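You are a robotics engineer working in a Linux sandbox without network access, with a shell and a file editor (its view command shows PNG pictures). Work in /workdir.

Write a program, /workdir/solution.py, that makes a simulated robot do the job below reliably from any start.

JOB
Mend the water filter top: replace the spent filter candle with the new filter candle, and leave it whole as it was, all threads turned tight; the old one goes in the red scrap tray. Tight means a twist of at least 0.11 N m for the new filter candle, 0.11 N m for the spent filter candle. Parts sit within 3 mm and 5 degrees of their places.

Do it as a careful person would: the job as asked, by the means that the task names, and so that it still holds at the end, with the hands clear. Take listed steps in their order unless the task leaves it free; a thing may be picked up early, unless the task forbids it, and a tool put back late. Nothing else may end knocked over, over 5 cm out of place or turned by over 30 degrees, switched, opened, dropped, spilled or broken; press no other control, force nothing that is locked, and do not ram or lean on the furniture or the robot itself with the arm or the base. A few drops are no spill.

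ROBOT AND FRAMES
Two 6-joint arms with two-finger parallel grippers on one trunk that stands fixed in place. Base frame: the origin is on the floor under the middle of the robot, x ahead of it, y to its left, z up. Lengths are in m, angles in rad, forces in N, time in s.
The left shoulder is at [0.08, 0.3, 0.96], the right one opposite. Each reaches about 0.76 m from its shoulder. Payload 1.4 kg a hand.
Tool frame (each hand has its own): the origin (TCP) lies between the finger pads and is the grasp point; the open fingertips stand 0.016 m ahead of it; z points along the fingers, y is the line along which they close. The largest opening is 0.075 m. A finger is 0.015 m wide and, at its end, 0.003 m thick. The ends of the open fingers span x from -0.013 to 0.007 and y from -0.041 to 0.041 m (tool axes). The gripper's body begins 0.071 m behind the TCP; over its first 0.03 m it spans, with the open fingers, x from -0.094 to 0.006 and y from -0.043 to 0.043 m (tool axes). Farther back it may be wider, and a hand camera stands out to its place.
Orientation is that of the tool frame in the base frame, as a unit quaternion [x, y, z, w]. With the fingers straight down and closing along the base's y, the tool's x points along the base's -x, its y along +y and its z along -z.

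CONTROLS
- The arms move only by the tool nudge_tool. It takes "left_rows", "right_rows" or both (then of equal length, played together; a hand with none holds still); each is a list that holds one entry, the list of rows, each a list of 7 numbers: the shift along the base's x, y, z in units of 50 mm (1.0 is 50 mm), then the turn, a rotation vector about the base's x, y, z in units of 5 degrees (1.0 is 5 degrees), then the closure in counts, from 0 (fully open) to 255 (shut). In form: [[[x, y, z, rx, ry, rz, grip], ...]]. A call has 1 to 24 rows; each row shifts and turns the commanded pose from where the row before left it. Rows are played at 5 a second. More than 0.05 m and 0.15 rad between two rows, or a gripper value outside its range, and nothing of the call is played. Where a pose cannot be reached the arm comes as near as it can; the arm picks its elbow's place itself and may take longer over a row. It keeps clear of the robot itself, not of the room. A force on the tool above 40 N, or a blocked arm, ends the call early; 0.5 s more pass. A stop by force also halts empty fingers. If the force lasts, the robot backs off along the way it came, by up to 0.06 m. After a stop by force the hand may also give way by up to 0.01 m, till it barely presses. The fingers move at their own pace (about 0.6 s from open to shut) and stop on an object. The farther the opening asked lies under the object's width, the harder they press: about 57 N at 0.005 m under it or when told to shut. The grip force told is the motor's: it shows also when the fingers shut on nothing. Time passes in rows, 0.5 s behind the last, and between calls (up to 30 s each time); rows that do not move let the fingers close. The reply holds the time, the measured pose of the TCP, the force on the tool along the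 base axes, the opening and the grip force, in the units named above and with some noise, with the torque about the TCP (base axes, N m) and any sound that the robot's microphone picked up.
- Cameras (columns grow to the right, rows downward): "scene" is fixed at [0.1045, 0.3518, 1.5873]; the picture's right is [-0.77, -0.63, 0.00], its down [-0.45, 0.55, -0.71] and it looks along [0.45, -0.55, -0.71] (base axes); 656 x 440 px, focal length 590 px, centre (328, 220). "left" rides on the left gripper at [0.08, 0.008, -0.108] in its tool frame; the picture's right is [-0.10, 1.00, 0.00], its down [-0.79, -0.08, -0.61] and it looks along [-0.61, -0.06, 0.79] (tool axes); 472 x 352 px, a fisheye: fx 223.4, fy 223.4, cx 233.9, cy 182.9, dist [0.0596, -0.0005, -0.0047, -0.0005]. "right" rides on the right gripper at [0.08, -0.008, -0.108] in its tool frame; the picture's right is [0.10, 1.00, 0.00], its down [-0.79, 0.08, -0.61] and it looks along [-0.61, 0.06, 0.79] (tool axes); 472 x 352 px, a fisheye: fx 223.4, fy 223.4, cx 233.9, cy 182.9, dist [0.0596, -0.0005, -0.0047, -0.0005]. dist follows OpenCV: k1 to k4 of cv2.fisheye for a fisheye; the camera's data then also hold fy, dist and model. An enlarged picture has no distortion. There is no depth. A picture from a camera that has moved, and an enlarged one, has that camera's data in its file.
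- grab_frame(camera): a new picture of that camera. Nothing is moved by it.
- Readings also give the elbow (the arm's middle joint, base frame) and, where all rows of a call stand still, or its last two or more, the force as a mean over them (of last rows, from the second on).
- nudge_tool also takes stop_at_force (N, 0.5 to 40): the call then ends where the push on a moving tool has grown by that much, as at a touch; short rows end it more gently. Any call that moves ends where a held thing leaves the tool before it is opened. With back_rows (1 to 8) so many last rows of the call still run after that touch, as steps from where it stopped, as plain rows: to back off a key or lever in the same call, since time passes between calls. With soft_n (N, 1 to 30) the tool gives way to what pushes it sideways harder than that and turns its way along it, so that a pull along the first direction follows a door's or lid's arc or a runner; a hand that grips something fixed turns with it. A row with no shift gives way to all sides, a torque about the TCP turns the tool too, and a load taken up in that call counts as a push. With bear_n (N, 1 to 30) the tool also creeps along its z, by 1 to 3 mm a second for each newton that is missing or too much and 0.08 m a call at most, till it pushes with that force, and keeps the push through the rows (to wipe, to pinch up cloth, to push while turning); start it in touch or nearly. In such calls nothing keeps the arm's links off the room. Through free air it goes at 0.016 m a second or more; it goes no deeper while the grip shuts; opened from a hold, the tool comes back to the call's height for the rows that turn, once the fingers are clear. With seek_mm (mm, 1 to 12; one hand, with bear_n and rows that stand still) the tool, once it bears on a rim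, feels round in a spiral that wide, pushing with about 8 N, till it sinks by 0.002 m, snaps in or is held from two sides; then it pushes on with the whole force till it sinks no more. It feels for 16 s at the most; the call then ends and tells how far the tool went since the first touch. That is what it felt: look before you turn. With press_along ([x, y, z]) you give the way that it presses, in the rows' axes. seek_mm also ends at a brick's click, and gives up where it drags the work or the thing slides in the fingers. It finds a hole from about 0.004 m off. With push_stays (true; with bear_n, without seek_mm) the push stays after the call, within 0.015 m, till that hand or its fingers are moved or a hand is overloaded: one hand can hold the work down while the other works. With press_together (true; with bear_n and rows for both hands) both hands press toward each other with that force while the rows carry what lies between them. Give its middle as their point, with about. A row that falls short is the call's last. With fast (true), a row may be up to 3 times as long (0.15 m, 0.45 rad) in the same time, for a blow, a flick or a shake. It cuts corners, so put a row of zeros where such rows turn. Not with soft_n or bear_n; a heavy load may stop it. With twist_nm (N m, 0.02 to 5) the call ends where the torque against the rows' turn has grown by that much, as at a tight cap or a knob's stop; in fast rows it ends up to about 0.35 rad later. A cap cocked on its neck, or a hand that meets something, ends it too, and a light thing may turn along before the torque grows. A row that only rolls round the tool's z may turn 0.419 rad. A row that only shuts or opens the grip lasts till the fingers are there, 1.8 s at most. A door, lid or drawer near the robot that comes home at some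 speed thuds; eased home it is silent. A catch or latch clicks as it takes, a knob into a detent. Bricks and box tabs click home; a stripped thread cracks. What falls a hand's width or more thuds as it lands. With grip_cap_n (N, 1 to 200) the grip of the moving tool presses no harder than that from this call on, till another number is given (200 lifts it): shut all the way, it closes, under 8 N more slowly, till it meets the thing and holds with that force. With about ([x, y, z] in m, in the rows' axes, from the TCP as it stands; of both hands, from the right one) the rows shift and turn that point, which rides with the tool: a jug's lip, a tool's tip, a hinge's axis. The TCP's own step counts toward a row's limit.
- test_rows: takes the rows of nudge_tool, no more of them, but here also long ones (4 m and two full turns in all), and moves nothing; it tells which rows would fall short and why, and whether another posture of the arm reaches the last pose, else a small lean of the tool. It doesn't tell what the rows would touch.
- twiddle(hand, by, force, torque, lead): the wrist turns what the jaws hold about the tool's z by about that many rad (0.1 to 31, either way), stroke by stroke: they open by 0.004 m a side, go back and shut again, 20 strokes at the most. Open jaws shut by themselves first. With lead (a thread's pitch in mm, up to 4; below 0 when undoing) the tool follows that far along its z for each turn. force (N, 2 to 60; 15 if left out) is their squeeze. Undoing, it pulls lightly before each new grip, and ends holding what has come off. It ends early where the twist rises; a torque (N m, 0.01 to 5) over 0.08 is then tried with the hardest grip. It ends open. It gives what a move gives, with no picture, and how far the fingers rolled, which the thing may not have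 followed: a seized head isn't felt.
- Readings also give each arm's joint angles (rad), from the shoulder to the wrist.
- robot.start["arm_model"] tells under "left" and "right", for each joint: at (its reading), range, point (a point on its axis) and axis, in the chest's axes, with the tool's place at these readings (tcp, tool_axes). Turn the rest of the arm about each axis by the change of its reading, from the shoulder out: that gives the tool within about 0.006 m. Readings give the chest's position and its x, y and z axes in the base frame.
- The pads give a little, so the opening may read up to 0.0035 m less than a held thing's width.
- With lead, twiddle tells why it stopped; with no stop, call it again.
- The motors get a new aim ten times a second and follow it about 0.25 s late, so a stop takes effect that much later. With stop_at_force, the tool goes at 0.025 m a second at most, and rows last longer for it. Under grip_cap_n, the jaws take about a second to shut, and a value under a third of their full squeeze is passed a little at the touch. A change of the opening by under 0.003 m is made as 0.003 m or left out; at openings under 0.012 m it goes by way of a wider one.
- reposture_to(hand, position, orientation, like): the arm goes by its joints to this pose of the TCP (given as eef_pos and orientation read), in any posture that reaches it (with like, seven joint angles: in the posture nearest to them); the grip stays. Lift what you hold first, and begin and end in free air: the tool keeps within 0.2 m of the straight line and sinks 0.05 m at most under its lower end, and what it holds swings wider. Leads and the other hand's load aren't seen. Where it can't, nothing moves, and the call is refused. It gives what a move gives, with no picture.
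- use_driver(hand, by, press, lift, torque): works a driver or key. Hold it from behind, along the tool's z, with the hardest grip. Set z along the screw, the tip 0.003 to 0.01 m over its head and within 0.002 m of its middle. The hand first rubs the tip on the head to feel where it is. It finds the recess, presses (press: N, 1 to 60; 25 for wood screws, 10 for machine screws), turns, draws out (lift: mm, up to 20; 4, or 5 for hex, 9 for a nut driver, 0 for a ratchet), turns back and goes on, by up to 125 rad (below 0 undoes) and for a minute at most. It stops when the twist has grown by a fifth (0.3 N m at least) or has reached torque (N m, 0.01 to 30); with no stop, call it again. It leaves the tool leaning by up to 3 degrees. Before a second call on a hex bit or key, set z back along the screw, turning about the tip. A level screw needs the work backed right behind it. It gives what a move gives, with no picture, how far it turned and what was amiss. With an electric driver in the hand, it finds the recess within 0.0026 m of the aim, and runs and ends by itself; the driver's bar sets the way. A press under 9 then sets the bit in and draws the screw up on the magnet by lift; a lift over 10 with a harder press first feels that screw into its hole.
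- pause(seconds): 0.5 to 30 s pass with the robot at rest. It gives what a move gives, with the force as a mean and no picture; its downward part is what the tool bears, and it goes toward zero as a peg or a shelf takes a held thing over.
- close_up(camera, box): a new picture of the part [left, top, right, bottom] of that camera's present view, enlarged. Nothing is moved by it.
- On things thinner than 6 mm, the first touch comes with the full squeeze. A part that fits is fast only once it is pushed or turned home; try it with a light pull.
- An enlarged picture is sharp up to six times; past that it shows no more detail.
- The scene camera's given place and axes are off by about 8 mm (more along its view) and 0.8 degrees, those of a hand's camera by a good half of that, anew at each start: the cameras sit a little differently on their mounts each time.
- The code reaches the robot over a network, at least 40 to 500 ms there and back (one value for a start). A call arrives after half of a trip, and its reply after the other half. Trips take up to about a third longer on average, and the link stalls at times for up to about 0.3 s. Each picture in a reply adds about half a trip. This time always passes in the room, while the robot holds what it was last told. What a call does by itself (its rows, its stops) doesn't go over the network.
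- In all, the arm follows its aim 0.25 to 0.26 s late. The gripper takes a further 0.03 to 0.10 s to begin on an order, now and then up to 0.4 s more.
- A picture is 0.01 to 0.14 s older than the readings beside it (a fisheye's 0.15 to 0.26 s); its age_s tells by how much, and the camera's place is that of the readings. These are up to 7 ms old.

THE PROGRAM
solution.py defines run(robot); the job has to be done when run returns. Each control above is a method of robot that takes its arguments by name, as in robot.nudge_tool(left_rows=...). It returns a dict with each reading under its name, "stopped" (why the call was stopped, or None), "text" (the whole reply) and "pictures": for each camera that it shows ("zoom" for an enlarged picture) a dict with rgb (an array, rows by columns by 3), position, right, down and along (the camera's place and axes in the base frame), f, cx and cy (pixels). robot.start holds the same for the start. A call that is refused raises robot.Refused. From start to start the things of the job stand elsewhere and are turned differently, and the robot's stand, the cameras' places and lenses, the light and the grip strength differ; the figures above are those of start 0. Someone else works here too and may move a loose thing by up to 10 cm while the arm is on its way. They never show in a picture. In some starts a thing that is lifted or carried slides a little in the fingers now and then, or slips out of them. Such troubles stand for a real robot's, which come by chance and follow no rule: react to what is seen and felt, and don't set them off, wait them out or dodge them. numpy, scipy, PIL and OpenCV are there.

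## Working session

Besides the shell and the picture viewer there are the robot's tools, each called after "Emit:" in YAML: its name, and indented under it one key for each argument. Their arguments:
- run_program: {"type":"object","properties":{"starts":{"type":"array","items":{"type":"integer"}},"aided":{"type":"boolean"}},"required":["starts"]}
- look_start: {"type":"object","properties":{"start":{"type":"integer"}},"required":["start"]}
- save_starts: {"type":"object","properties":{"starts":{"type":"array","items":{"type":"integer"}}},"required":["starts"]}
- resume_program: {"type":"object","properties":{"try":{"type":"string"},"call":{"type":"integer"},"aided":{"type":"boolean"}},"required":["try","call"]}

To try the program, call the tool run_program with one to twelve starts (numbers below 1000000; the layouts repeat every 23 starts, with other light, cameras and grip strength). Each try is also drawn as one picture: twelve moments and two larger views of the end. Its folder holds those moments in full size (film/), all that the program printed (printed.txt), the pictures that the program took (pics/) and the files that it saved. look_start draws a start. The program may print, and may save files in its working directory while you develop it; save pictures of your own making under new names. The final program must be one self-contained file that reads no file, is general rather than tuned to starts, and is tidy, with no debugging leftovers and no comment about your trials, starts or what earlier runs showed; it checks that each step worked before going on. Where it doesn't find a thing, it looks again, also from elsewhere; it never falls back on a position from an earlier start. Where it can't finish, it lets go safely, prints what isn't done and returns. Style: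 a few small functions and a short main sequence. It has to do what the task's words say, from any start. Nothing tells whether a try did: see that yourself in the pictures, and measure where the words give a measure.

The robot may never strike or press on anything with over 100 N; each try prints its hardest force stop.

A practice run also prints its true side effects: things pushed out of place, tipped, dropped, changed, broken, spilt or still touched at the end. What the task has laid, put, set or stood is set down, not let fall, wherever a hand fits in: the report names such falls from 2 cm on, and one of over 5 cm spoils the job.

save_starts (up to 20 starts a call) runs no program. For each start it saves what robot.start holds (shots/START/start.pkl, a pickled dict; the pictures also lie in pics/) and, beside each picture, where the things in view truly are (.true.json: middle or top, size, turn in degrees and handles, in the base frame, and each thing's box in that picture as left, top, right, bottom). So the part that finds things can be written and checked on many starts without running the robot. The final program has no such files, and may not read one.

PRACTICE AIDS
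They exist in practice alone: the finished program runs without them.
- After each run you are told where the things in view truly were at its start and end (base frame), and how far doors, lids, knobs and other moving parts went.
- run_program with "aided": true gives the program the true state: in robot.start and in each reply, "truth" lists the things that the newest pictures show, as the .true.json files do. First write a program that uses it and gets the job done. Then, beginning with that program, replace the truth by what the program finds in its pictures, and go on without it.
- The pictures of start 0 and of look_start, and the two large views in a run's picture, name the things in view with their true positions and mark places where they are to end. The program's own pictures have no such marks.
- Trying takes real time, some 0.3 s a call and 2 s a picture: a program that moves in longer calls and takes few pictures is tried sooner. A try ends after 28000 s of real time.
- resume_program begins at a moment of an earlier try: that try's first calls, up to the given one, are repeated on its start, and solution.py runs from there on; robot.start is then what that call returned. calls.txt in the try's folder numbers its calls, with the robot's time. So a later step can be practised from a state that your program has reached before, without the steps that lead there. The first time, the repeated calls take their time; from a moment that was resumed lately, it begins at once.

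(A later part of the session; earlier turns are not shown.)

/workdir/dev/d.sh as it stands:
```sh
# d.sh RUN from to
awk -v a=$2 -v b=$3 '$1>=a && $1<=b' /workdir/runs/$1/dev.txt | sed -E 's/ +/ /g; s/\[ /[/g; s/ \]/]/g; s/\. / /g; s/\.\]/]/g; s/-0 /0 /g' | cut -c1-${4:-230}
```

```bash
cd /workdir && for s in 46 47 49 51 52 53 54 55 56; do echo == $s; grep -E "centre.*SEE|check_candle.*SEE|INS|BACK|!!" runs/015_start$s/dev.txt | sed -E 's/ +/ /g; s/\[ /[/g; s/ \]/]/g; s/\. / /g; s/\.\]/]/g; s/-0 /0 /g; s/ y-?[0-9]+ t/ t/g' | cut -c1-170 | grep -v "BACK left" | head -24; done
```

```text
== 46
234 369 start_thread INS True [-1.6 -202.2 21.1] goal [-1 -201.8 19.5] T[-1 -199 54] t0 T[-1 -199 61] t0 F [1 1 2.4]
351 564 check_candle.find SEE new can 0.41 [8.2 -199.2 59.3] tilt [0.7 -0.7] T[-6 -200 48] t0 T[-6 -200 61] t0
351 564 check_candle.find SEE new can 0.43 [-36.8 -152.7 55.4] tilt [-0.4 -0] T[-6 -200 48] t0 T[-6 -200 61] t0
355 570 check_candle.find SEE new can 0.56 [-3.6 -200.3 48.9] tilt [0.1 1.2] T[-6 -200 48] t0 T[-6 -200 61] t0
355 570 check_candle.find SEE new can 0.56 [-3.6 -200.3 48.9] tilt [0.1 1.2] T[-6 -200 48] t0 T[-6 -200 61] t0
359 575 check_candle.find SEE new can 0.69 [-5.3 -200.1 45.7] tilt [-0.8 -0.2] T[-6 -200 48] t0 T[-6 -200 61] t0
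363 580 check_candle.find.find SEE new can 0.60 [-3.7 -199.8 47] tilt [-0.2 -0.7] T[-6 -200 48] t0 T[-6 -200 61] t0
363 580 check_candle.find.find SEE new can 0.60 [-3.7 -199.8 47] tilt [-0.2 -0.7] T[-6 -200 48] t0 T[-6 -200 61] t0
367 585 check_candle.find.find SEE new can 0.59 [-4.7 -200.9 49.8] tilt [-0.1 1.1] T[-6 -200 48] t0 T[-6 -200 61] t0
367 585 check_candle.find.find SEE new can 0.59 [-4.7 -200.9 49.8] tilt [-0.1 1.1] T[-6 -200 48] t0 T[-6 -200 61] t0
371 590 check_candle.find.find SEE new can 0.69 [-5 -200.4 45.1] tilt [-0.9 -0.2] T[-6 -200 48] t0 T[-6 -200 61] t0
391 617 put_back.seat_part INS True [-2.5 -201.5 11.4] goal [-2.6 -200.5 10] T[-4 -199 57] t1 T[-6 -200 61] t0 F [-2.7 0.3 0.5]
397 623 centre.find SEE candle 0.84 [-3.7 -199 57.3] tilt [-1.9 -0.4] T[-5 -199 57] t0 T[-6 -200 61] t0
401 628 centre.pick SEE candle 0.72 [-3 -199.5 57] tilt [-1.4 -0.5] T[-5 -199 57] t0 T[-6 -200 61] t0
406 636 centre.seat_part INS True [-3.6 -200.6 10.3] goal [-4.1 -200.7 10] T[-7 -198 57] t1 T[-6 -199 61] t0 F [-0.1 -0.1 1.2]
412 642 centre.find SEE candle 0.88 [-4.1 -198.9 56.3] tilt [-2.6 -0.7] T[-7 -199 57] t0 T[-6 -199 61] t0
416 647 centre.pick SEE candle 0.72 [-4.1 -199.1 56.9] tilt [-1.7 -0.7] T[-7 -199 57] t0 T[-6 -199 61] t0
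428 662 centre.seat_part INS True [-4 -200.8 10.3] goal [-5.2 -200.5 10] T[-7 -198 57] t1 T[-6 -199 61] t0 F [0.5 0.4 1.2]
434 669 centre.find SEE candle 0.89 [-4.8 -198.7 56.6] tilt [-2.2 -0.5] T[-7 -199 57] t0 T[-6 -199 61] t0
440 675 centre.pick SEE candle 0.75 [-4.9 -199.4 57.1] tilt [-1.5 -0.6] T[-7 -199 57] t0 T[-6 -199 61] t0
446 684 centre.seat_part INS True [-4.9 -201.1 13.2] goal [-5.1 -200.8 10] T[-7 -198 60] t1 T[-6 -199 61] t0 F [-0.2 0.2 0.9]
452 691 centre.find SEE candle 0.83 [-4.5 -199.4 56.6] tilt [-2.1 -0.6] T[-7 -200 57] t0 T[-6 -199 61] t0
482 730 BACK right the candle cage is not to be found
525 784 BACK right the candle cage is not to be found
== 47
275 503 start_thread INS True [3.4 -198.2 24.4] goal [-0.1 -199.1 19.5] T[7 -200 57] t2 T[1 -200 61] t0 F [-1.3 -1.2 6.2]
300 542 start_thread INS True [3.6 -197.3 23.8] goal [2 -197.8 19.5] T[6 -199 57] t1 T[1 -200 61] t0 F [-3.1 -0.2 8.1]
319 574 start_thread INS True [-0.9 -198.1 22.2] goal [-2.2 -198.1 19.5] T[1 -200 54] t0 T[1 -200 61] t0 F [-0.7 1.2 2.8]
429 791 check_candle.find SEE new can 0.57 [-4.4 -195.9 48.9] tilt [1.1 0.1] T[-4 -199 48] t0 T[-4 -199 61] t0
429 791 check_candle.find SEE new can 0.57 [-4.4 -195.9 48.9] tilt [1.1 0.1] T[-4 -199 48] t0 T[-4 -199 61] t0
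433 797 check_candle.find SEE new can 0.61 [-5.1 -198 48.8] tilt [0.4 0.9] T[-4 -199 48] t0 T[-4 -199 61] t0
433 797 check_candle.find SEE new can 0.61 [-5.1 -198 48.8] tilt [0.4 0.9] T[-4 -199 48] t0 T[-4 -199 61] t0
437 804 check_candle.find SEE new can 0.64 [-3.8 -196.4 46.3] tilt [1.1 -0.1] T[-4 -199 48] t0 T[-4 -199 61] t0
437 804 check_candle.find SEE new can 0.64 [-3.8 -196.4 46.3] tilt [1.1 -0.1] T[-4 -199 48] t0 T[-4 -199 61] t0
441 810 check_candle.find SEE new can 0.41 [-0.5 -195.8 45.3] tilt [0.4 -0.5] T[-4 -199 48] t0 T[-4 -199 61] t0
441 810 check_candle.find SEE new can 0.41 [-0.5 -195.8 45.3] tilt [0.4 -0.5] T[-4 -199 48] t0 T[-4 -199 61] t0
441 810 BACK right the new candle is not to be found
445 817 check_candle.find SEE new can 0.59 [-4.9 -196 48.5] tilt [1.6 -0] T[-4 -199 48] t0 T[-4 -199 61] t0
445 817 check_candle.find SEE new can 0.59 [-4.9 -196 48.5] tilt [1.6 -0] T[-4 -199 48] t0 T[-4 -199 61] t0
449 823 check_candle.find SEE new can 0.71 [-4.6 -197.9 48.9] tilt [0 0.1] T[-4 -199 48] t0 T[-4 -199 61] t0
453 829 check_candle.find.find SEE new can 0.56 [-5 -196.6 48.8] tilt [1.3 0.1] T[-4 -199 48] t0 T[-4 -199 61] t0
453 829 check_candle.find.find SEE new can 0.56 [-5 -196.6 48.8] tilt [1.3 0.1] T[-4 -199 48] t0 T[-4 -199 61] t0
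457 835 check_candle.find.find SEE new can 0.72 [-2.9 -196.7 47.4] tilt [-0.1 0.6] T[-4 -199 48] t0 T[-4 -199 61] t0
480 872 put_back.seat_part INS True [-2.7 -194.1 11.3] goal [-3.6 -195.2 10] T[-3 -199 57] t0 T[-4 -199 61] t0 F [-0.8 -0.7 0.4]
486 880 centre.find SEE candle 0.85 [-4.3 -195.9 59.4] tilt [-0.3 -0.8] T[-3 -199 57] t0 T[-4 -199 61] t0
490 886 centre.pick SEE candle 0.71 [-2.2 -195 59] tilt [-1.6 -0.5] T[-3 -199 57] t0 T[-4 -199 61] t0
502 906 centre.seat_part INS True [0.9 -195.9 12.4] goal [0.3 -196.4 10] T[-3 -199 57] t0 T[-4 -199 61] t0 F [-3.5 -1.1 0]
508 914 centre.find SEE candle 0.87 [-4.6 -195.8 59.5] tilt [-1.1 -1] T[-3 -199 57] t0 T[-4 -199 61] t0
512 919 centre.pick SEE candle 0.72 [-2.4 -194.9 59.5] tilt [-1.5 -0.6] T[-3 -199 57] t0 T[-4 -199 61] t0
== 49
244 439 start_thread INS True [-2.7 -200.7 23.5] goal [-3.3 -200.3 19.5] T[-3 -200 56] t2 T[-2 -199 61] t0 F [0.4 -0.6 0.4]
354 652 check_candle.find SEE new can 0.57 [-3 -197.6 48.6] tilt [0.8 -0.2] T[-3 -198 48] t0 T[-3 -198 61] t0
354 652 check_candle.find SEE new can 0.57 [-3 -197.6 48.6] tilt [0.8 -0.2] T[-3 -198 48] t0 T[-3 -198 61] t0
358 657 check_candle.find SEE new can 0.66 [0.8 -196.1 47.2] tilt [-0.1 0.4] T[-3 -198 48] t0 T[-3 -198 61] t0
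362 663 check_candle.find.find SEE new can 0.60 [-2.7 -197.7 48] tilt [0.4 -0.2] T[-3 -198 48] t0 T[-3 -198 61] t0
362 663 check_candle.find.find SEE new can 0.60 [-2.7 -197.7 48] tilt [0.4 -0.2] T[-3 -198 48] t0 T[-3 -198 61] t0
366 668 check_candle.find.find SEE new can 0.64 [0.9 -196 46.6] tilt [-0.4 0.7] T[-3 -198 48] t0 T[-3 -198 61] t0
366 668 check_candle.find.find SEE new can 0.64 [0.9 -196 46.6] tilt [-0.4 0.7] T[-3 -198 48] t0 T[-3 -198 61] t0
370 674 check_candle.find.find SEE new can 0.70 [-5.5 -197.7 47.8] tilt [-0.6 -0.3] T[-3 -198 48] t0 T[-3 -198 61] t0
387 702 put_back.seat_part INS True [-0.7 -196.7 11.3] goal [-1.4 -196.4 10] T[-3 -198 57] t1 T[-3 -198 61] t0 F [-0.9 0 0]
393 710 centre.find SEE candle 0.88 [-1.6 -197.2 58.1] tilt [-2.7 -0.1] T[-3 -198 57] t0 T[-3 -198 61] t0
397 716 centre.pick SEE candle 0.79 [-1.4 -198.8 58.7] tilt [-1.4 -0.3] T[-3 -198 57] t0 T[-3 -198 61] t0
411 737 centre.seat_part INS True [-3.3 -198.2 15] goal [-6 -199 10] T[-5 -199 60] t1 T[-3 -198 61] t0 F [2.6 0.5 -1.6]
417 745 centre.find SEE candle 0.87 [-2.5 -198.1 59.9] tilt [-3.3 0.1] T[-3 -199 57] t0 T[-3 -198 61] t0
421 750 centre.pick SEE candle 0.77 [-1.7 -197.5 58.8] tilt [-1.6 -0.5] T[-3 -199 57] t0 T[-3 -198 61] t0
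432 768 centre.seat_part INS True [-3.1 -196.6 12.7] goal [-5.7 -196.5 10] T[-5 -198 58] t1 T[-3 -198 61] t0 F [-0.7 -0.4 -0.6]
438 776 centre.find SEE candle 0.90 [-3.4 -197.1 58.7] tilt [-2.4 0] T[-4 -198 57] t0 T[-3 -198 61] t0
442 781 centre.pick SEE candle 0.79 [-2.3 -197 58.8] tilt [-1.9 -0.5] T[-4 -198 57] t0 T[-3 -198 61] t0
453 799 centre.seat_part INS True [-2.7 -197.6 13] goal [-4.4 -197 10] T[-5 -197 58] t1 T[-4 -198 61] t0 F [3.6 -1.3 -0.3]
459 806 centre.find SEE candle 0.88 [-3.6 -196.9 59.4] tilt [-3 -0] T[-4 -198 57] t0 T[-4 -198 61] t0
463 812 centre.pick SEE candle 0.77 [-2.2 -196.5 58.6] tilt [-1.8 -0.3] T[-4 -198 57] t0 T[-4 -198 61] t0
473 828 centre.seat_part INS True [-3 -197.2 12.6] goal [-4.7 -196.9 10] T[-5 -197 57] t1 T[-4 -198 61] t0 F [5 -0.1 -0.7]
479 836 centre.find SEE candle 0.88 [-3.7 -196.9 59.3] tilt [-3 -0] T[-5 -198 57] t0 T[-4 -198 61] t0
483 842 centre.pick SEE candle 0.77 [-2.4 -196.3 58.5] tilt [-1.7 -0.3] T[-5 -198 57] t0 T[-4 -198 61] t0
== 51
228 323 start_thread INS True [-1.8 -198.2 21.7] goal [-2.1 -197.1 19.5] T[-1 -199 54] t0 T[-1 -199 61] t0 F [-1.4 0.3 -0.1]
335 492 check_candle.find SEE new can 0.60 [-3.4 -195.6 46.8] tilt [0.7 -0.2] T[-3 -198 48] t0 T[-3 -198 61] t0
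335 492 check_candle.find SEE new can 0.60 [-3.4 -195.6 46.8] tilt [0.7 -0.2] T[-3 -198 48] t0 T[-3 -198 61] t0
339 496 check_candle.find SEE new can 0.67 [-0.4 -195.8 47.8] tilt [0.1 1] T[-3 -198 48] t0 T[-3 -198 61] t0
343 500 check_candle.find.find SEE new can 0.56 [-3.6 -195.7 47.4] tilt [1.2 0.3] T[-3 -198 48] t0 T[-3 -198 61] t0
343 500 check_candle.find.find SEE new can 0.56 [-3.6 -195.7 47.4] tilt [1.2 0.3] T[-3 -198 48] t0 T[-3 -198 61] t0
347 504 check_candle.find.find SEE new can 0.74 [0.7 -195 46.7] tilt [-0.3 1.8] T[-3 -198 48] t0 T[-3 -198 61] t0
364 524 put_back.seat_part INS True [-2.9 -193.8 11.9] goal [-3.2 -193.3 10] T[-3 -196 57] t1 T[-3 -198 61] t0 F [-1.6 -0.7 0.3]
370 530 centre.find SEE candle 0.92 [-3.4 -194.4 57.8] tilt [-1.6 -0.2] T[-3 -197 57] t0 T[-3 -198 61] t0
374 534 centre.pick SEE candle 0.74 [-1.7 -194.5 57.7] tilt [-1.3 -0.7] T[-3 -197 57] t0 T[-3 -198 61] t0
390 552 centre.seat_part INS True [1 -195.6 11.2] goal [2.3 -195.8 10] T[-1 -197 57] t1 T[-3 -198 61] t0 F [-4.4 -0.4 3.8]
396 559 centre.find SEE candle 0.91 [-2.4 -194.7 58.5] tilt [-1.1 -0.1] T[-2 -197 57] t0 T[-3 -198 61] t0
403 566 centre.pick SEE candle 0.70 [-0.8 -195.6 57.8] tilt [-1.1 -0.7] T[-2 -197 57] t0 T[-3 -198 61] t0
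411 576 centre.seat_part INS True [2.1 -197.4 11.3] goal [2.5 -196.5 10] T[-1 -198 58] t1 T[-3 -198 61] t0 F [-1.3 1.2 4.4]
417 582 centre.find SEE candle 0.87 [-2.2 -194.4 58.3] tilt [-1 -0.2] T[-2 -197 57] t0 T[-3 -198 61] t0
421 586 centre.pick SEE candle 0.77 [-0.3 -194.5 57.8] tilt [-1.4 -0.7] T[-2 -197 57] t0 T[-3 -198 61] t0
433 600 centre.seat_part INS True [1.9 -196.1 11] goal [3.1 -195.7 10] T[-2 -198 57] t1 T[-3 -198 61] t0 F [-2 0.2 1.3]
439 606 centre.find SEE candle 0.89 [-2.4 -195.5 58.4] tilt [-1 -0.2] T[-2 -198 57] t0 T[-3 -198 61] t0
443 610 centre.pick SEE candle 0.74 [-0.4 -195.1 57.9] tilt [-1.2 -0.6] T[-2 -198 57] t0 T[-3 -198 61] t0
450 619 centre.seat_part INS True [1.5 -195 11] goal [3.1 -195.4 10] T[-1 -197 57] t1 T[-3 -198 61] t0 F [-1.1 -0.3 2.9]
456 625 centre.find SEE candle 0.87 [-2.2 -195.3 58.6] tilt [-1.4 -0.1] T[-2 -198 57] t0 T[-3 -198 61] t0
484 656 BACK right the candle cage is not to be found
527 704 BACK right the candle cage is not to be found
572 755 BACK right the candle cage is not to be found
== 52
235 432 start_thread INS True [0.2 -202.5 21.6] goal [-0.8 -202.9 19.5] T[1 -201 55] t3 T[1 -200 61] t0 F [1.2 0.6 1.9]
353 658 check_candle.find SEE new can 0.52 [-0.7 -197.6 47.2] tilt [0.5 0.3] T[0 -197 48] t0 T[0 -197 61] t0
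353 658 check_candle.find SEE new can 0.52 [-0.7 -197.6 47.2] tilt [0.5 0.3] T[0 -197 48] t0 T[0 -197 61] t0
357 664 check_candle.find SEE new can 0.55 [0.5 -197.9 48.2] tilt [0.2 1.1] T[0 -197 48] t0 T[0 -197 61] t0
357 664 check_candle.find SEE new can 0.55 [0.5 -197.9 48.2] tilt [0.2 1.1] T[0 -197 48] t0 T[0 -197 61] t0
361 670 check_candle.find SEE new can 0.68 [-2.1 -198.2 44.1] tilt [-0.5 -0.3] T[0 -197 48] t0 T[0 -197 61] t0
365 676 check_candle.find.find SEE new can 0.44 [8.1 -198 48.4] tilt [-0.9 -0.1] T[0 -197 48] t0 T[0 -197 61] t0
365 676 check_candle.find.find SEE new can 0.46 [-82.9 -299.7 42] tilt [-1.6 -0.7] T[0 -197 48] t0 
369 681 check_candle.find.find SEE new can 0.51 [0.8 -197.5 47.9] tilt [0 1.2] T[0 -197 48] t0 T[0 -197 61] t0
369 681 check_candle.find.find SEE new can 0.51 [0.8 -197.5 47.9] tilt [0 1.2] T[0 -197 48] t0 T[0 -197 61] t0
373 688 check_candle.find.find SEE new can 0.64 [-2.7 -197.4 45.1] tilt [-0.4 -1] T[0 -197 48] t0 T[0 -197 61] t0
373 688 check_candle.find.find SEE new can 0.64 [-2.7 -197.4 45.1] tilt [-0.4 -1] T[0 -197 48] t0 T[0 -197 61] t0
377 694 check_candle.find.find SEE new can 0.42 [2.5 -199.3 42.2] tilt [0 0.1] T[0 -197 48] t0 T[0 -197 61] t0
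377 694 check_candle.find.find SEE new can 0.45 [-122.2 -279.9 45.5] tilt [0.2 2] T[0 -197 48] t0 
377 694 BACK right the new candle is not to be found
381 700 check_candle.find SEE new can 0.56 [-0.9 -196.9 47] tilt [0.6 -0.4] T[0 -197 48] t0 T[0 -197 61] t0
381 700 check_candle.find SEE new can 0.56 [-0.9 -196.9 47] tilt [0.6 -0.4] T[0 -197 48] t0 T[0 -197 61] t0
385 706 check_candle.find SEE new can 0.58 [1.7 -197 47.9] tilt [0.1 0.8] T[0 -197 48] t0 T[0 -197 61] t0
385 706 check_candle.find SEE new can 0.58 [1.7 -197 47.9] tilt [0.1 0.8] T[0 -197 48] t0 T[0 -197 61] t0
389 713 check_candle.find SEE new can 0.68 [-1.8 -198.3 44.7] tilt [-0.8 -0.2] T[0 -197 48] t0 T[0 -197 61] t0
393 718 check_candle.find.find SEE new can 0.34 [18.1 -196.9 51.5] tilt [-0.5 -1.3] T[0 -197 48] t0 T[0 -197 61] t0
393 718 check_candle.find.find SEE new can 0.46 [-47.7 -235.9 43.1] tilt [-0.8 0.3] T[0 -197 48] t0 T[0 -197 61] t0
397 725 check_candle.find.find SEE new can 0.53 [0.4 -197.9 48.5] tilt [-0.1 1] T[0 -197 48] t0 T[0 -197 61] t0
397 725 check_candle.find.find SEE new can 0.53 [0.4 -197.9 48.5] tilt [-0.1 1] T[0 -197 48] t0 T[0 -197 61] t0
== 53
235 408 start_thread INS True [-2 -198.2 21.7] goal [-1.6 -197.6 19.5] T[1 -200 54] t0 T[1 -200 61] t0 F [-0.9 2.4 1]
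343 605 check_candle.find SEE new can 0.62 [-4 -197 45.9] tilt [0.8 -0.3] T[-5 -201 48] t0 T[-5 -201 61] t0
343 605 check_candle.find SEE new can 0.62 [-4 -197 45.9] tilt [0.8 -0.3] T[-5 -201 48] t0 T[-5 -201 61] t0
347 610 check_candle.find SEE new can 0.67 [-2.8 -197.5 47.9] tilt [-0.1 0.7] T[-5 -201 48] t0 T[-5 -201 61] t0
351 615 check_candle.find.find SEE new can 0.59 [-5.6 -196.9 47.7] tilt [0.9 0.2] T[-5 -201 48] t0 T[-5 -201 61] t0
351 615 check_candle.find.find SEE new can 0.59 [-5.6 -196.9 47.7] tilt [0.9 0.2] T[-5 -201 48] t0 T[-5 -201 61] t0
355 621 check_candle.find.find SEE new can 0.66 [-3.3 -198.3 48.1] tilt [0.1 1.7] T[-5 -201 48] t0 T[-5 -201 61] t0
380 658 put_back.seat_part INS True [-3.9 -196.4 12.4] goal [-6.6 -196.9 10] T[-3 -200 57] t1 T[-5 -201 61] t0 F [-2.9 -0.1 1.2]
386 665 centre.find SEE candle 0.89 [-4.8 -196.7 58.4] tilt [-0.7 -0.1] T[-4 -201 57] t0 T[-5 -201 61] t0
390 670 centre.pick SEE candle 0.72 [-4.8 -195.5 59.4] tilt [-1.1 -0.3] T[-4 -201 57] t0 T[-5 -201 61] t0
399 684 centre.seat_part INS True [-3.8 -197.8 11.9] goal [-3 -198 10] T[-5 -201 57] t0 T[-5 -201 61] t0 F [-0.9 0.1 0.3]
405 692 centre.find SEE candle 0.89 [-5.7 -196 58.8] tilt [-0.5 0.1] T[-5 -200 57] t0 T[-5 -201 61] t0
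411 699 centre.pick SEE candle 0.75 [-5.6 -195 59.6] tilt [-1 -0.4] T[-5 -200 57] t0 T[-5 -201 61] t0
416 708 centre.seat_part INS True [-3.2 -197.1 12.7] goal [-2.9 -197.9 10] T[-3 -200 57] t1 T[-5 -201 61] t0 F [-0.5 -0.2 0.8]
422 716 centre.find SEE candle 0.92 [-3.9 -197.2 59] tilt [-0.9 0.1] T[-4 -200 57] t0 T[-5 -201 61] t0
454 763 BACK right the candle cage is not to be found
500 828 BACK right the candle cage is not to be found
565 920 put_back.seat_part INS True [-4.4 -198.9 106.7] goal [-3 -198.4 105] T[-3 -200 115] t0 T[-5 -201 61] t0 F [-5.5 -0.6 8.4]
571 927 centre.find SEE straine 0.86 [-3.5 -196.3 124.6] tilt [-0.5 0.5] T[-3 -200 115] t0 T[-5 -201 61] t0
578 936 centre.pick SEE straine 0.69 [-4.4 -197.6 125.5] tilt [-0.2 -0.1] T[-3 -200 115] t0 T[-5 -201 61] t0
585 947 centre.seat_part INS True [-4.1 -199.3 107.7] goal [-3.9 -199.5 105] T[-3 -202 115] t0 T[-5 -201 61] t0 F [0.4 0.7 2.4]
591 955 centre.find SEE straine 0.84 [-3.9 -197.8 123.9] tilt [-0.4 0.3] T[-3 -202 115] t0 T[-5 -201 61] t0
622 1000 put_back.seat_part INS True [-0.5 -197.5 120.7] goal [-3 -198.4 117] T[-2 -202 142] t0 T[-5 -201 61] t0 F [-0.5 0.2 5.1]
623 1002 BACK right a pose is out of reach
== 54
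254 420 start_thread INS True [-0.5 -197.7 22.7] goal [-0.5 -198.1 19.5] T[-1 -196 57] t2 T[1 -199 61] t0 F [0.2 1 2.9]
359 603 check_candle.find SEE new can 0.53 [-10.5 -197.2 48.3] tilt [1.1 0.2] T[-9 -198 48] t0 T[-9 -198 61] t0
359 603 check_candle.find SEE new can 0.53 [-10.5 -197.2 48.3] tilt [1.1 0.2] T[-9 -198 48] t0 T[-9 -198 61] t0
363 608 check_candle.find SEE new can 0.63 [-7.4 -196.7 48.4] tilt [0.9 1] T[-9 -198 48] t0 T[-9 -198 61] t0
363 608 check_candle.find SEE new can 0.63 [-7.4 -196.7 48.4] tilt [0.9 1] T[-9 -198 48] t0 T[-9 -198 61] t0
367 613 check_candle.find SEE new can 0.72 [-12.9 -197.9 47] tilt [0.5 -0.3] T[-9 -198 48] t0 T[-9 -198 61] t0
371 618 check_candle.find.find SEE new can 0.54 [-9.6 -197.3 46.7] tilt [1.4 -0.2] T[-9 -198 48] t0 T[-9 -198 61] t0
371 618 check_candle.find.find SEE new can 0.54 [-9.6 -197.3 46.7] tilt [1.4 -0.2] T[-9 -198 48] t0 T[-9 -198 61] t0
375 622 check_candle.find.find SEE new can 0.68 [-7.1 -196.5 47.3] tilt [1 0.6] T[-9 -198 48] t0 T[-9 -198 61] t0
396 651 put_back.seat_part INS True [-7.3 -194.7 11.9] goal [-8.5 -195.3 10] T[-9 -196 59] t1 T[-9 -198 61] t0 F [3.4 -0.1 0.1]
402 658 centre.find SEE candle 0.92 [-11.5 -196.1 58.3] tilt [-0.5 0] T[-9 -197 57] t0 T[-9 -198 61] t0
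406 663 centre.pick SEE candle 0.79 [-7 -197.1 57.2] tilt [-2 -0.5] T[-9 -197 57] t0 T[-9 -198 61] t0
414 675 centre.seat_part INS True [-2.5 -196.9 11.1] goal [-1.9 -197.5 10] T[-6 -197 58] t2 T[-9 -198 61] t0 F [-1.6 0.1 1.7]
420 682 centre.find SEE candle 0.89 [-11.2 -196.5 58.5] tilt [-0.4 0] T[-9 -197 57] t0 T[-9 -198 61] t0
424 687 centre.pick SEE candle 0.78 [-7.1 -196.8 57.7] tilt [-1.8 -0.5] T[-9 -197 57] t0 T[-9 -198 61] t0
434 701 centre.seat_part INS True [-4.2 -197.2 11.4] goal [-2.5 -196.7 10] T[-7 -197 58] t1 T[-9 -198 61] t0 F [-4.7 0 0.8]
440 708 centre.find SEE candle 0.91 [-11.1 -196.3 58.6] tilt [-0.3 0.1] T[-8 -197 57] t0 T[-9 -198 61] t0
445 714 centre.pick SEE candle 0.75 [-6.4 -198.6 58.3] tilt [-1.9 -0.4] T[-8 -197 57] t0 T[-9 -198 61] t0
451 724 centre.seat_part INS True [-2.4 -199.2 11.6] goal [-1.7 -198.8 10] T[-7 -197 58] t1 T[-9 -198 61] t0 F [0.1 0.7 1.6]
457 731 centre.find SEE candle 0.91 [-10.2 -196.6 58.8] tilt [-1 0] T[-8 -197 57] t0 T[-9 -198 61] t0
486 771 BACK right the candle cage is not to be found
532 834 BACK right the candle cage is not to be found
577 894 BACK right the candle cage is not to be found
== 55
266 462 start_thread INS True [0.7 -203.8 21.2] goal [-0.4 -203.4 19.5] T[1 -200 54] t0 T[1 -200 61] t0 F [-4.8 1.6 0.3]
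387 683 check_candle.find SEE new can 0.39 [9 -196.3 53.3] tilt [-0.3 0.1] T[-4 -196 48] t0 T[-4 -196 61] t0
387 683 check_candle.find SEE new can 0.48 [-37.5 -150.1 53.7] tilt [1.2 -0.2] T[-4 -196 48] t0 T[-4 -196 61] t0
391 688 check_candle.find SEE new can 0.69 [-1.4 -196.5 46.3] tilt [-0.3 0.8] T[-4 -196 48] t0 T[-4 -196 61] t0
395 694 check_candle.find.find SEE new can 0.40 [9.5 -197.4 53.1] tilt [-0.2 -0] T[-4 -196 48] t0 T[-4 -196 61] t0
395 694 check_candle.find.find SEE new can 0.41 [9.4 -197.3 53.1] tilt [-0.3 -0] T[-4 -196 48] t0 T[-4 -196 61] t0
399 699 check_candle.find.find SEE new can 0.61 [-3.2 -197.6 47.4] tilt [0.2 1.6] T[-4 -196 48] t0 T[-4 -196 61] t0
399 699 check_candle.find.find SEE new can 0.61 [-3.2 -197.6 47.4] tilt [0.2 1.6] T[-4 -196 48] t0 T[-4 -196 61] t0
403 706 check_candle.find.find SEE new can 0.64 [-6.1 -198.6 45.1] tilt [-0.5 0] T[-4 -196 48] t0 T[-4 -196 61] t0
403 706 check_candle.find.find SEE new can 0.64 [-6.1 -198.6 45.1] tilt [-0.5 0] T[-4 -196 48] t0 T[-4 -196 61] t0
407 712 check_candle.find.find SEE new can 0.47 [-2.8 -198.5 43.7] tilt [-0.2 -1.9] T[-4 -196 48] t0 T[-4 -196 61] t0
407 712 check_candle.find.find SEE new can 0.47 [-2.8 -198.5 43.7] tilt [-0.2 -1.9] T[-4 -196 48] t0 T[-4 -196 61] t0
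407 712 BACK right the new candle is not to be found
411 718 check_candle.find SEE new can 0.34 [8.7 -196.4 53.6] tilt [0 -0.4] T[-4 -196 48] t0 T[-4 -196 61] t0
411 718 check_candle.find SEE new can 0.40 [-36.3 -149.3 55.1] tilt [0.7 -0.4] T[-4 -196 48] t0 T[-4 -196 61] t0
415 723 check_candle.find SEE new can 0.69 [-2.4 -197.9 47.9] tilt [-0.1 0.8] T[-4 -196 48] t0 T[-4 -196 61] t0
419 729 check_candle.find.find SEE new can 0.41 [8.1 -197.1 58.1] tilt [0.5 -0.6] T[-4 -196 48] t0 T[-4 -196 61] t0
419 729 check_candle.find.find SEE new can 0.43 [-49.2 -238.7 39.1] tilt [-1.2 1.5] T[-4 -196 48] t0 T[-4 -196 61] t0
423 734 check_candle.find.find SEE new can 0.64 [-3.2 -197.9 48.5] tilt [0.5 1.5] T[-4 -196 48] t0 T[-4 -196 61] t0
423 734 check_candle.find.find SEE new can 0.64 [-3.2 -197.9 48.5] tilt [0.5 1.5] T[-4 -196 48] t0 T[-4 -196 61] t0
427 741 check_candle.find.find SEE new can 0.68 [-5.6 -198.7 45.7] tilt [-0.9 0.2] T[-4 -196 48] t0 T[-4 -196 61] t0
444 768 put_back.seat_part INS True [-3.4 -197 11.9] goal [-3.9 -196.6 10] T[-4 -195 57] t1 T[-4 -196 61] t0 F [1.4 0 -0.4]
450 775 centre.find SEE candle 0.90 [-5.7 -196.9 58.3] tilt [-1.2 -0.5] T[-4 -196 57] t0 T[-4 -196 61] t0
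454 781 centre.pick SEE candle 0.80 [-3.5 -197.1 58.4] tilt [-0.9 -0.7] T[-4 -196 57] t0 T[-4 -196 61] t0
== 56
228 333 start_thread INS True [-2.6 -199.5 22.9] goal [-3.5 -198.5 19.5] T[-2 -201 54] t0 T[-2 -201 61] t0 F [0.3 0.4 2.2]
331 497 check_candle.find SEE new can 0.54 [-4.6 -197.1 47.9] tilt [1 -0.4] T[-4 -201 48] t0 T[-4 -201 61] t0
331 497 check_candle.find SEE new can 0.54 [-4.6 -197.1 47.9] tilt [1 -0.4] T[-4 -201 48] t0 T[-4 -201 61] t0
335 501 check_candle.find SEE new can 0.69 [-4.2 -197.7 48.3] tilt [0.1 1] T[-4 -201 48] t0 T[-4 -201 61] t0
339 505 check_candle.find.find SEE new can 0.61 [-4.8 -197.5 48.8] tilt [0.9 0.2] T[-4 -201 48] t0 T[-4 -201 61] t0
339 505 check_candle.find.find SEE new can 0.61 [-4.8 -197.5 48.8] tilt [0.9 0.2] T[-4 -201 48] t0 T[-4 -201 61] t0
343 509 check_candle.find.find SEE new can 0.74 [-3.2 -196.9 47.3] tilt [0.1 1.7] T[-4 -201 48] t0 T[-4 -201 61] t0
367 537 put_back.seat_part INS True [-3.3 -198.5 13.3] goal [-4 -199 10] T[-4 -201 57] t0 T[-4 -201 61] t0 F [-0.7 0.3 -0.6]
373 543 centre.find SEE candle 0.89 [-4.8 -197.4 59.1] tilt [-0.4 -0.2] T[-4 -201 57] t0 T[-4 -201 61] t0
402 578 BACK right the candle cage is not to be found
443 623 BACK right the candle cage is not to be found
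484 668 BACK right the candle cage is not to be found
```

```bash
cd /workdir && cat > tmp/ch.py <<'E'
import re,sys,glob,numpy as np
for d in sorted(glob.glob('runs/%s_start*'%sys.argv[1])):
    out=[]
    for l in open(d+'/dev.txt'):
        m=re.match(r'(\d+) \d+ (lift_out|unscrew)\S*find SEE (.{3,7}?) (\d\.\d\d) \[(.*?)\].*?T\[(.*?)\].*T\[(.*?)\]',l)
        if m:
            e,t,c=[np.array(x.split(),float) for x in m.groups()[4:]]
            out.append('%s %s t%s c%s'%(m.group(3)[:4],m.group(4),(t[:2]-[0,-200]).astype(int),(c[:2]-[0,-200]).astype(int)))
    print(d[5:],' | '.join(out))
E
python3 tmp/ch.py 015; python3 - <<'E'
import pickle
L=pickle.load(open('/workdir/runs/015_start47/log.pkl','rb'))
for t in L[0][2]['truth']:
    if t['name'] in('filter chamber','chamber lid'): print(t)
E
```

```text
015_start46 lid 0.90 t[0 0] c[0 0] | stra 0.84 t[-2  0] c[0 0] | cand 0.84 t[0 0] c[0 0] | spen 0.78 t[0 0] c[0 0]
015_start47 lid 0.90 t[0 0] c[0 0] | stra 0.83 t[-2  0] c[0 0] | cand 0.86 t[0 0] c[0 0] | spen 0.80 t[0 0] c[0 0]
015_start48 lid 0.93 t[0 0] c[0 0] | stra 0.83 t[-1  0] c[0 0] | cand 0.82 t[0 0] c[0 0] | spen 0.80 t[0 0] c[0 0]
015_start49 lid 0.94 t[0 0] c[0 0] | stra 0.85 t[-2  1] c[0 0] | cand 0.89 t[0 0] c[0 0] | spen 0.78 t[0 0] c[0 0]
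015_start50 lid 0.91 t[0 0] c[0 0] | stra 0.85 t[-2  1] c[0 0] | cand 0.87 t[0 1] c[0 1] | spen 0.76 t[0 1] c[0 1]
015_start51 lid 0.88 t[0 0] c[0 0] | stra 0.87 t[-2  1] c[0 0] | cand 0.88 t[0 0] c[0 0] | spen 0.83 t[0 0] c[0 0]
015_start52 lid 0.82 t[0 0] c[0 0] | stra 0.86 t[-2  1] c[0 0] | cand 0.88 t[0 0] c[0 0] | spen 0.80 t[0 0] c[0 0]
015_start53 lid 0.91 t[0 0] c[0 0] | stra 0.84 t[0 0] c[0 0] | cand 0.91 t[0 0] c[0 0] | spen 0.81 t[0 0] c[0 0]
015_start54 lid 0.88 t[0 0] c[0 0] | stra 0.85 t[-2  1] c[0 0] | cand 0.88 t[0 1] c[0 1] | spen 0.82 t[0 1] c[0 1]
015_start55 lid 0.94 t[0 0] c[0 0] | stra 0.90 t[-2  1] c[0 0] | cand 0.89 t[0 0] c[0 0] | spen 0.79 t[0 0] c[0 0]
015_start56 lid 0.93 t[0 0] c[0 0] | stra 0.87 t[-2  0] c[0 0] | cand 0.89 t[0 0] c[0 0] | spen 0.80 t[0 0] c[0 0]
015_start57 lid 0.92 t[0 0] c[0 0] | stra 0.85 t[-2  0] c[0 0] | cand 0.89 t[0 0] c[0 0] | spen 0.85 t[0 0] c[0 0]
{'name': 'chamber lid', 'centre': [0.497, -0.21, 0.889], 'size': [0.186, 0.186, 0.05], 'yaw': -90.0, 'tilt': 0, 'foot_top_z': [0.864, 0.914]}
{'name': 'filter chamber', 'centre': [0.497, -0.21, 0.808], 'size': [0.17, 0.17, 0.122], 'yaw': -90.0, 'tilt': 0, 'foot_top_z': [0.747, 0.869]}
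```

```bash
cd /workdir && bash dev/d.sh 015_start53 615 660 210; echo; grep -n "scrap" runs/015_start48/dev.txt | sed -E 's/ +/ /g' | cut -c1-210 | head -12; echo;  grep "scrap" runs/015_start57/dev.txt | sed -E 's/ +/ /g' | cut -c1-150 | head -14
```

```text
615 992 put_back.seat_part.insert PUSH at [-8.2 -200.4 169.6] miss [-2.3 -0.3 -3.3] e [-0.1 0 0.6 -0.3 -0.3 0.1] F [0.8 -0.2 0.2] Tz 0.0 g25.1
622 1000 put_back.seat_part.insert MOVE short [-1.9 -0.8 -2.1] [-0.1 0.7 -0.1] room 0.76 at [-8.6 -200 168.4] miss [-1.9 -0.8 -2.1] e [0 0.2 0 0.5 0 -0] F [-0.5 0.2 5.1] Tz 0.08 g25.1
622 1000 put_back.seat_part INS True [-0.5 -197.5 120.7] goal [-3 -198.4 117] T[-2 -202 142] y-91 t0 T[-5 -201 61] y-95 t0 F [-0.5 0.2 5.1]
623 1002 BACK left a pose is out of reach
623 1002 BACK right a pose is out of reach
624 1004 put_back.take.find.travel MOVE short [16.2 -0.5 16.9] [0.3 -1.5 -0.1] room 0.15 at [-31 -204.6 279.7] miss [16.2 -0.5 16.9] e [-0.5 3 -7.4 2.9 -0.2 -0.5] F [-3.2 0 -1.7] Tz 0.04 g50.2
627 1007 put_back.take.find SEE lid 0.91 [-2.1 -198.4 142.7] tilt [0.1 0.1] T[-2 -202 142] y-91 t0 T[-5 -201 61] y-95 t0
635 1018 put_back.take.pick.travel MOVE short [3.8 0.5 3.6] [0.1 -0.6 -0] room 0.90 at [-11.6 -199.8 203.6] miss [3.8 0.5 3.6] e [0 0.2 -0.7 0 0 0.1] F [0.4 0.2 -1.1] Tz -0.03 g50.2
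637 1020 put_back.take.pick SEE lid 0.88 [-2.2 -198.6 145.8] tilt [-0.3 -0.5] T[-2 -202 142] y-91 t0 T[-5 -201 61] y-95 t0
638 1022 put_back.take.pick.close_on !! stopped in row 4 (right hand): the force on the tool passed its limit at 40 N (the readings are from after the stop); the commanded pose is now the measured one []
638 1022 BACK left stopped in row 4 (right hand): the force on the tool passed its limit at 40 N (the readings are from after the stop); the commanded pose is now the measured one
638 1022 BACK right stopped in row 4 (right hand): the force on the tool passed its limit at 40 N (the readings are from after the stop); the commanded pose is now the measured one
640 1025 put_back.take.find MOVE short [3.4 1 9] [0.6 -3.3 -0.2] room 0.15 at [-18.1 -201.3 288.3] miss [3.4 1 9] e [0.1 -1.9 0.1 -1.5 0 0.2] F [2.5 0.2 0.4] Tz 0.03 g50.2
642 1027 put_back.take.find SEE lid 0.89 [-1.7 -198.7 143.8] tilt [-0.1 0.2] T[-2 -202 142] y-91 t0 T[-5 -201 61] y-95 t0
644 1031 put_back.take.pick.travel MOVE short [1.1 -0.5 5.8] [0.6 -1 0.1] room 0.91 at [-8.4 -199.1 202.6] miss [1.1 -0.5 5.8] e [-0.4 -0.9 -0.3 0.1 -0.7 -0.3] F [-0.6 -0.1 1.4] Tz -0.01 g50.2
646 1032 put_back.take.pick SEE lid 0.91 [-2.4 -197.8 144.6] tilt [-0.1 -0.4] T[-2 -202 142] y-91 t0 T[-5 -201 61] y-95 t0
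650 1039 put_back.take.pick GRIP at [-9.6 -197.8 168.8] miss [1.6 -0.7 0.4] e [0.1 0.3 -0.4 0.2 0.3 0.1] F [1.4 0.1 -0.3] Tz -0.01 g25.4 off [-1.5 0 -0.4]
654 1044 put_back.find SEE straine 0.71 [-3.3 -198.5 126.7] tilt [-0.7 -0.6] T[-6 -201 115] y-95 t0 T[-5 -201 61] y-95 t0
656 1048 put_back.hover.travel MOVE short [1.6 -0.6 2.8] [-0.2 -0.6 0.1] room 0.85 at [-11.7 -198.8 192.3] miss [1.6 -0.6 2.8] e [0 -0.3 -0.3 0 0.3 -0.2] F [-1.7 -0.8 -2.9] Tz -0.01 g25.4
658 1049 put_back.hover.check_hold SEE lid 0.58 [-3.5 -196.8 170.7] tilt [1.2 -0.1] T[-6 -202 166] y-91 t1 T[-5 -201 61] y-95 t0

5:22 29 survey.find SEE scrap t 0.28 [-10.8 75.6 9.1] tilt [0.7 0.6] T[-71. 124. 15.] y47 t0 
6:22 29 survey.find SEE scrap t 0.87 [-72.2 147.5 1.5] tilt [-3.2 -2.1] T[-71. 124. 15.] y47 t0 
7:26 36 survey.find.find SEE scrap t 0.93 [-65.9 141. 5.8] tilt [-1.1 -1.5] T[-71. 124. 15.] y47 t0 
61:176 266 scrap.find SEE scrap t 0.84 [-78.4 146.2 3.7] tilt [-8.6 -0.7] T[-71. 124. 15.] y47 t0 
64:182 273 scrap.find SEE scrap t 0.88 [-77.1 145.3 5.1] tilt [-9.2 -1.3] T[-71. 124. 15.] y47 t0 
67:188 280 scrap.find SEE scrap t 0.86 [-77.3 145.2 4.5] tilt [-9. -1.1] T[-71. 124. 15.] y47 t0 

22 27 survey.find SEE scrap t 0.43 [-19.3 69.6 14.9] tilt [ 0.3 -0.6] T[-30. 112. 15.] y-126 t0 
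22 27 survey.find SEE scrap t 0.93 [-34.5 119. 4.8] tilt [-1.2 -1. ] T[-30. 112. 15.] y-126 t0 
26 34 survey.find.find SEE scrap t 0.94 [-33. 117.2 2.1] tilt [-0.5 -0.3] T[-30. 112. 15.] y-126 t0 
166 242 scrap.find SEE scrap t 0.91 [-35.8 124.6 2.6] tilt [-4.9 -2.7] T[-30. 112. 15.] y-126 t0 
168 245 scrap.hover.travel MOVE short [1.5 1.2 4.9] [ 0.2 -0.4 -0.4] room 0.81 at [-45.8 127.8 92.2] miss [1.5 1.2 4.9] e [-0. -0. -0.9 0.7 0.3 0.3] F
170 246 scrap.hover.check_hold SEE spent c 0.63 [-35.5 125.6 70.2] tilt [-15.2 15.6] T[-30. 129. 66.] y-42 t23 
170 246 scrap SEE scrap t 0.31 [-28.2 118. -0.7] tilt [-4.6 -2.3] T[-30. 112. 15.] y-126 t0 
170 246 BACK left the scrap tray is not where it was
171 247 BACK right the scrap tray is not where it was
175 251 scrap.find SEE scrap t 0.93 [-35.4 123.3 3. ] tilt [-5.9 -2.6] T[-30. 112. 15.] y-126 t0 
179 256 scrap.hover.check_hold SEE spent c 0.64 [-35. 124. 70.9] tilt [-14.8 15.2] T[-30. 127. 67.] y-43 t22 
179 256 scrap SEE scrap t 0.35 [-28.2 120.4 -8.8] tilt [-5.8 -3.8] T[-30. 112. 15.] y-126 t0 
179 256 BACK left the scrap tray is not where it was
180 257 BACK right the scrap tray is not where it was
```

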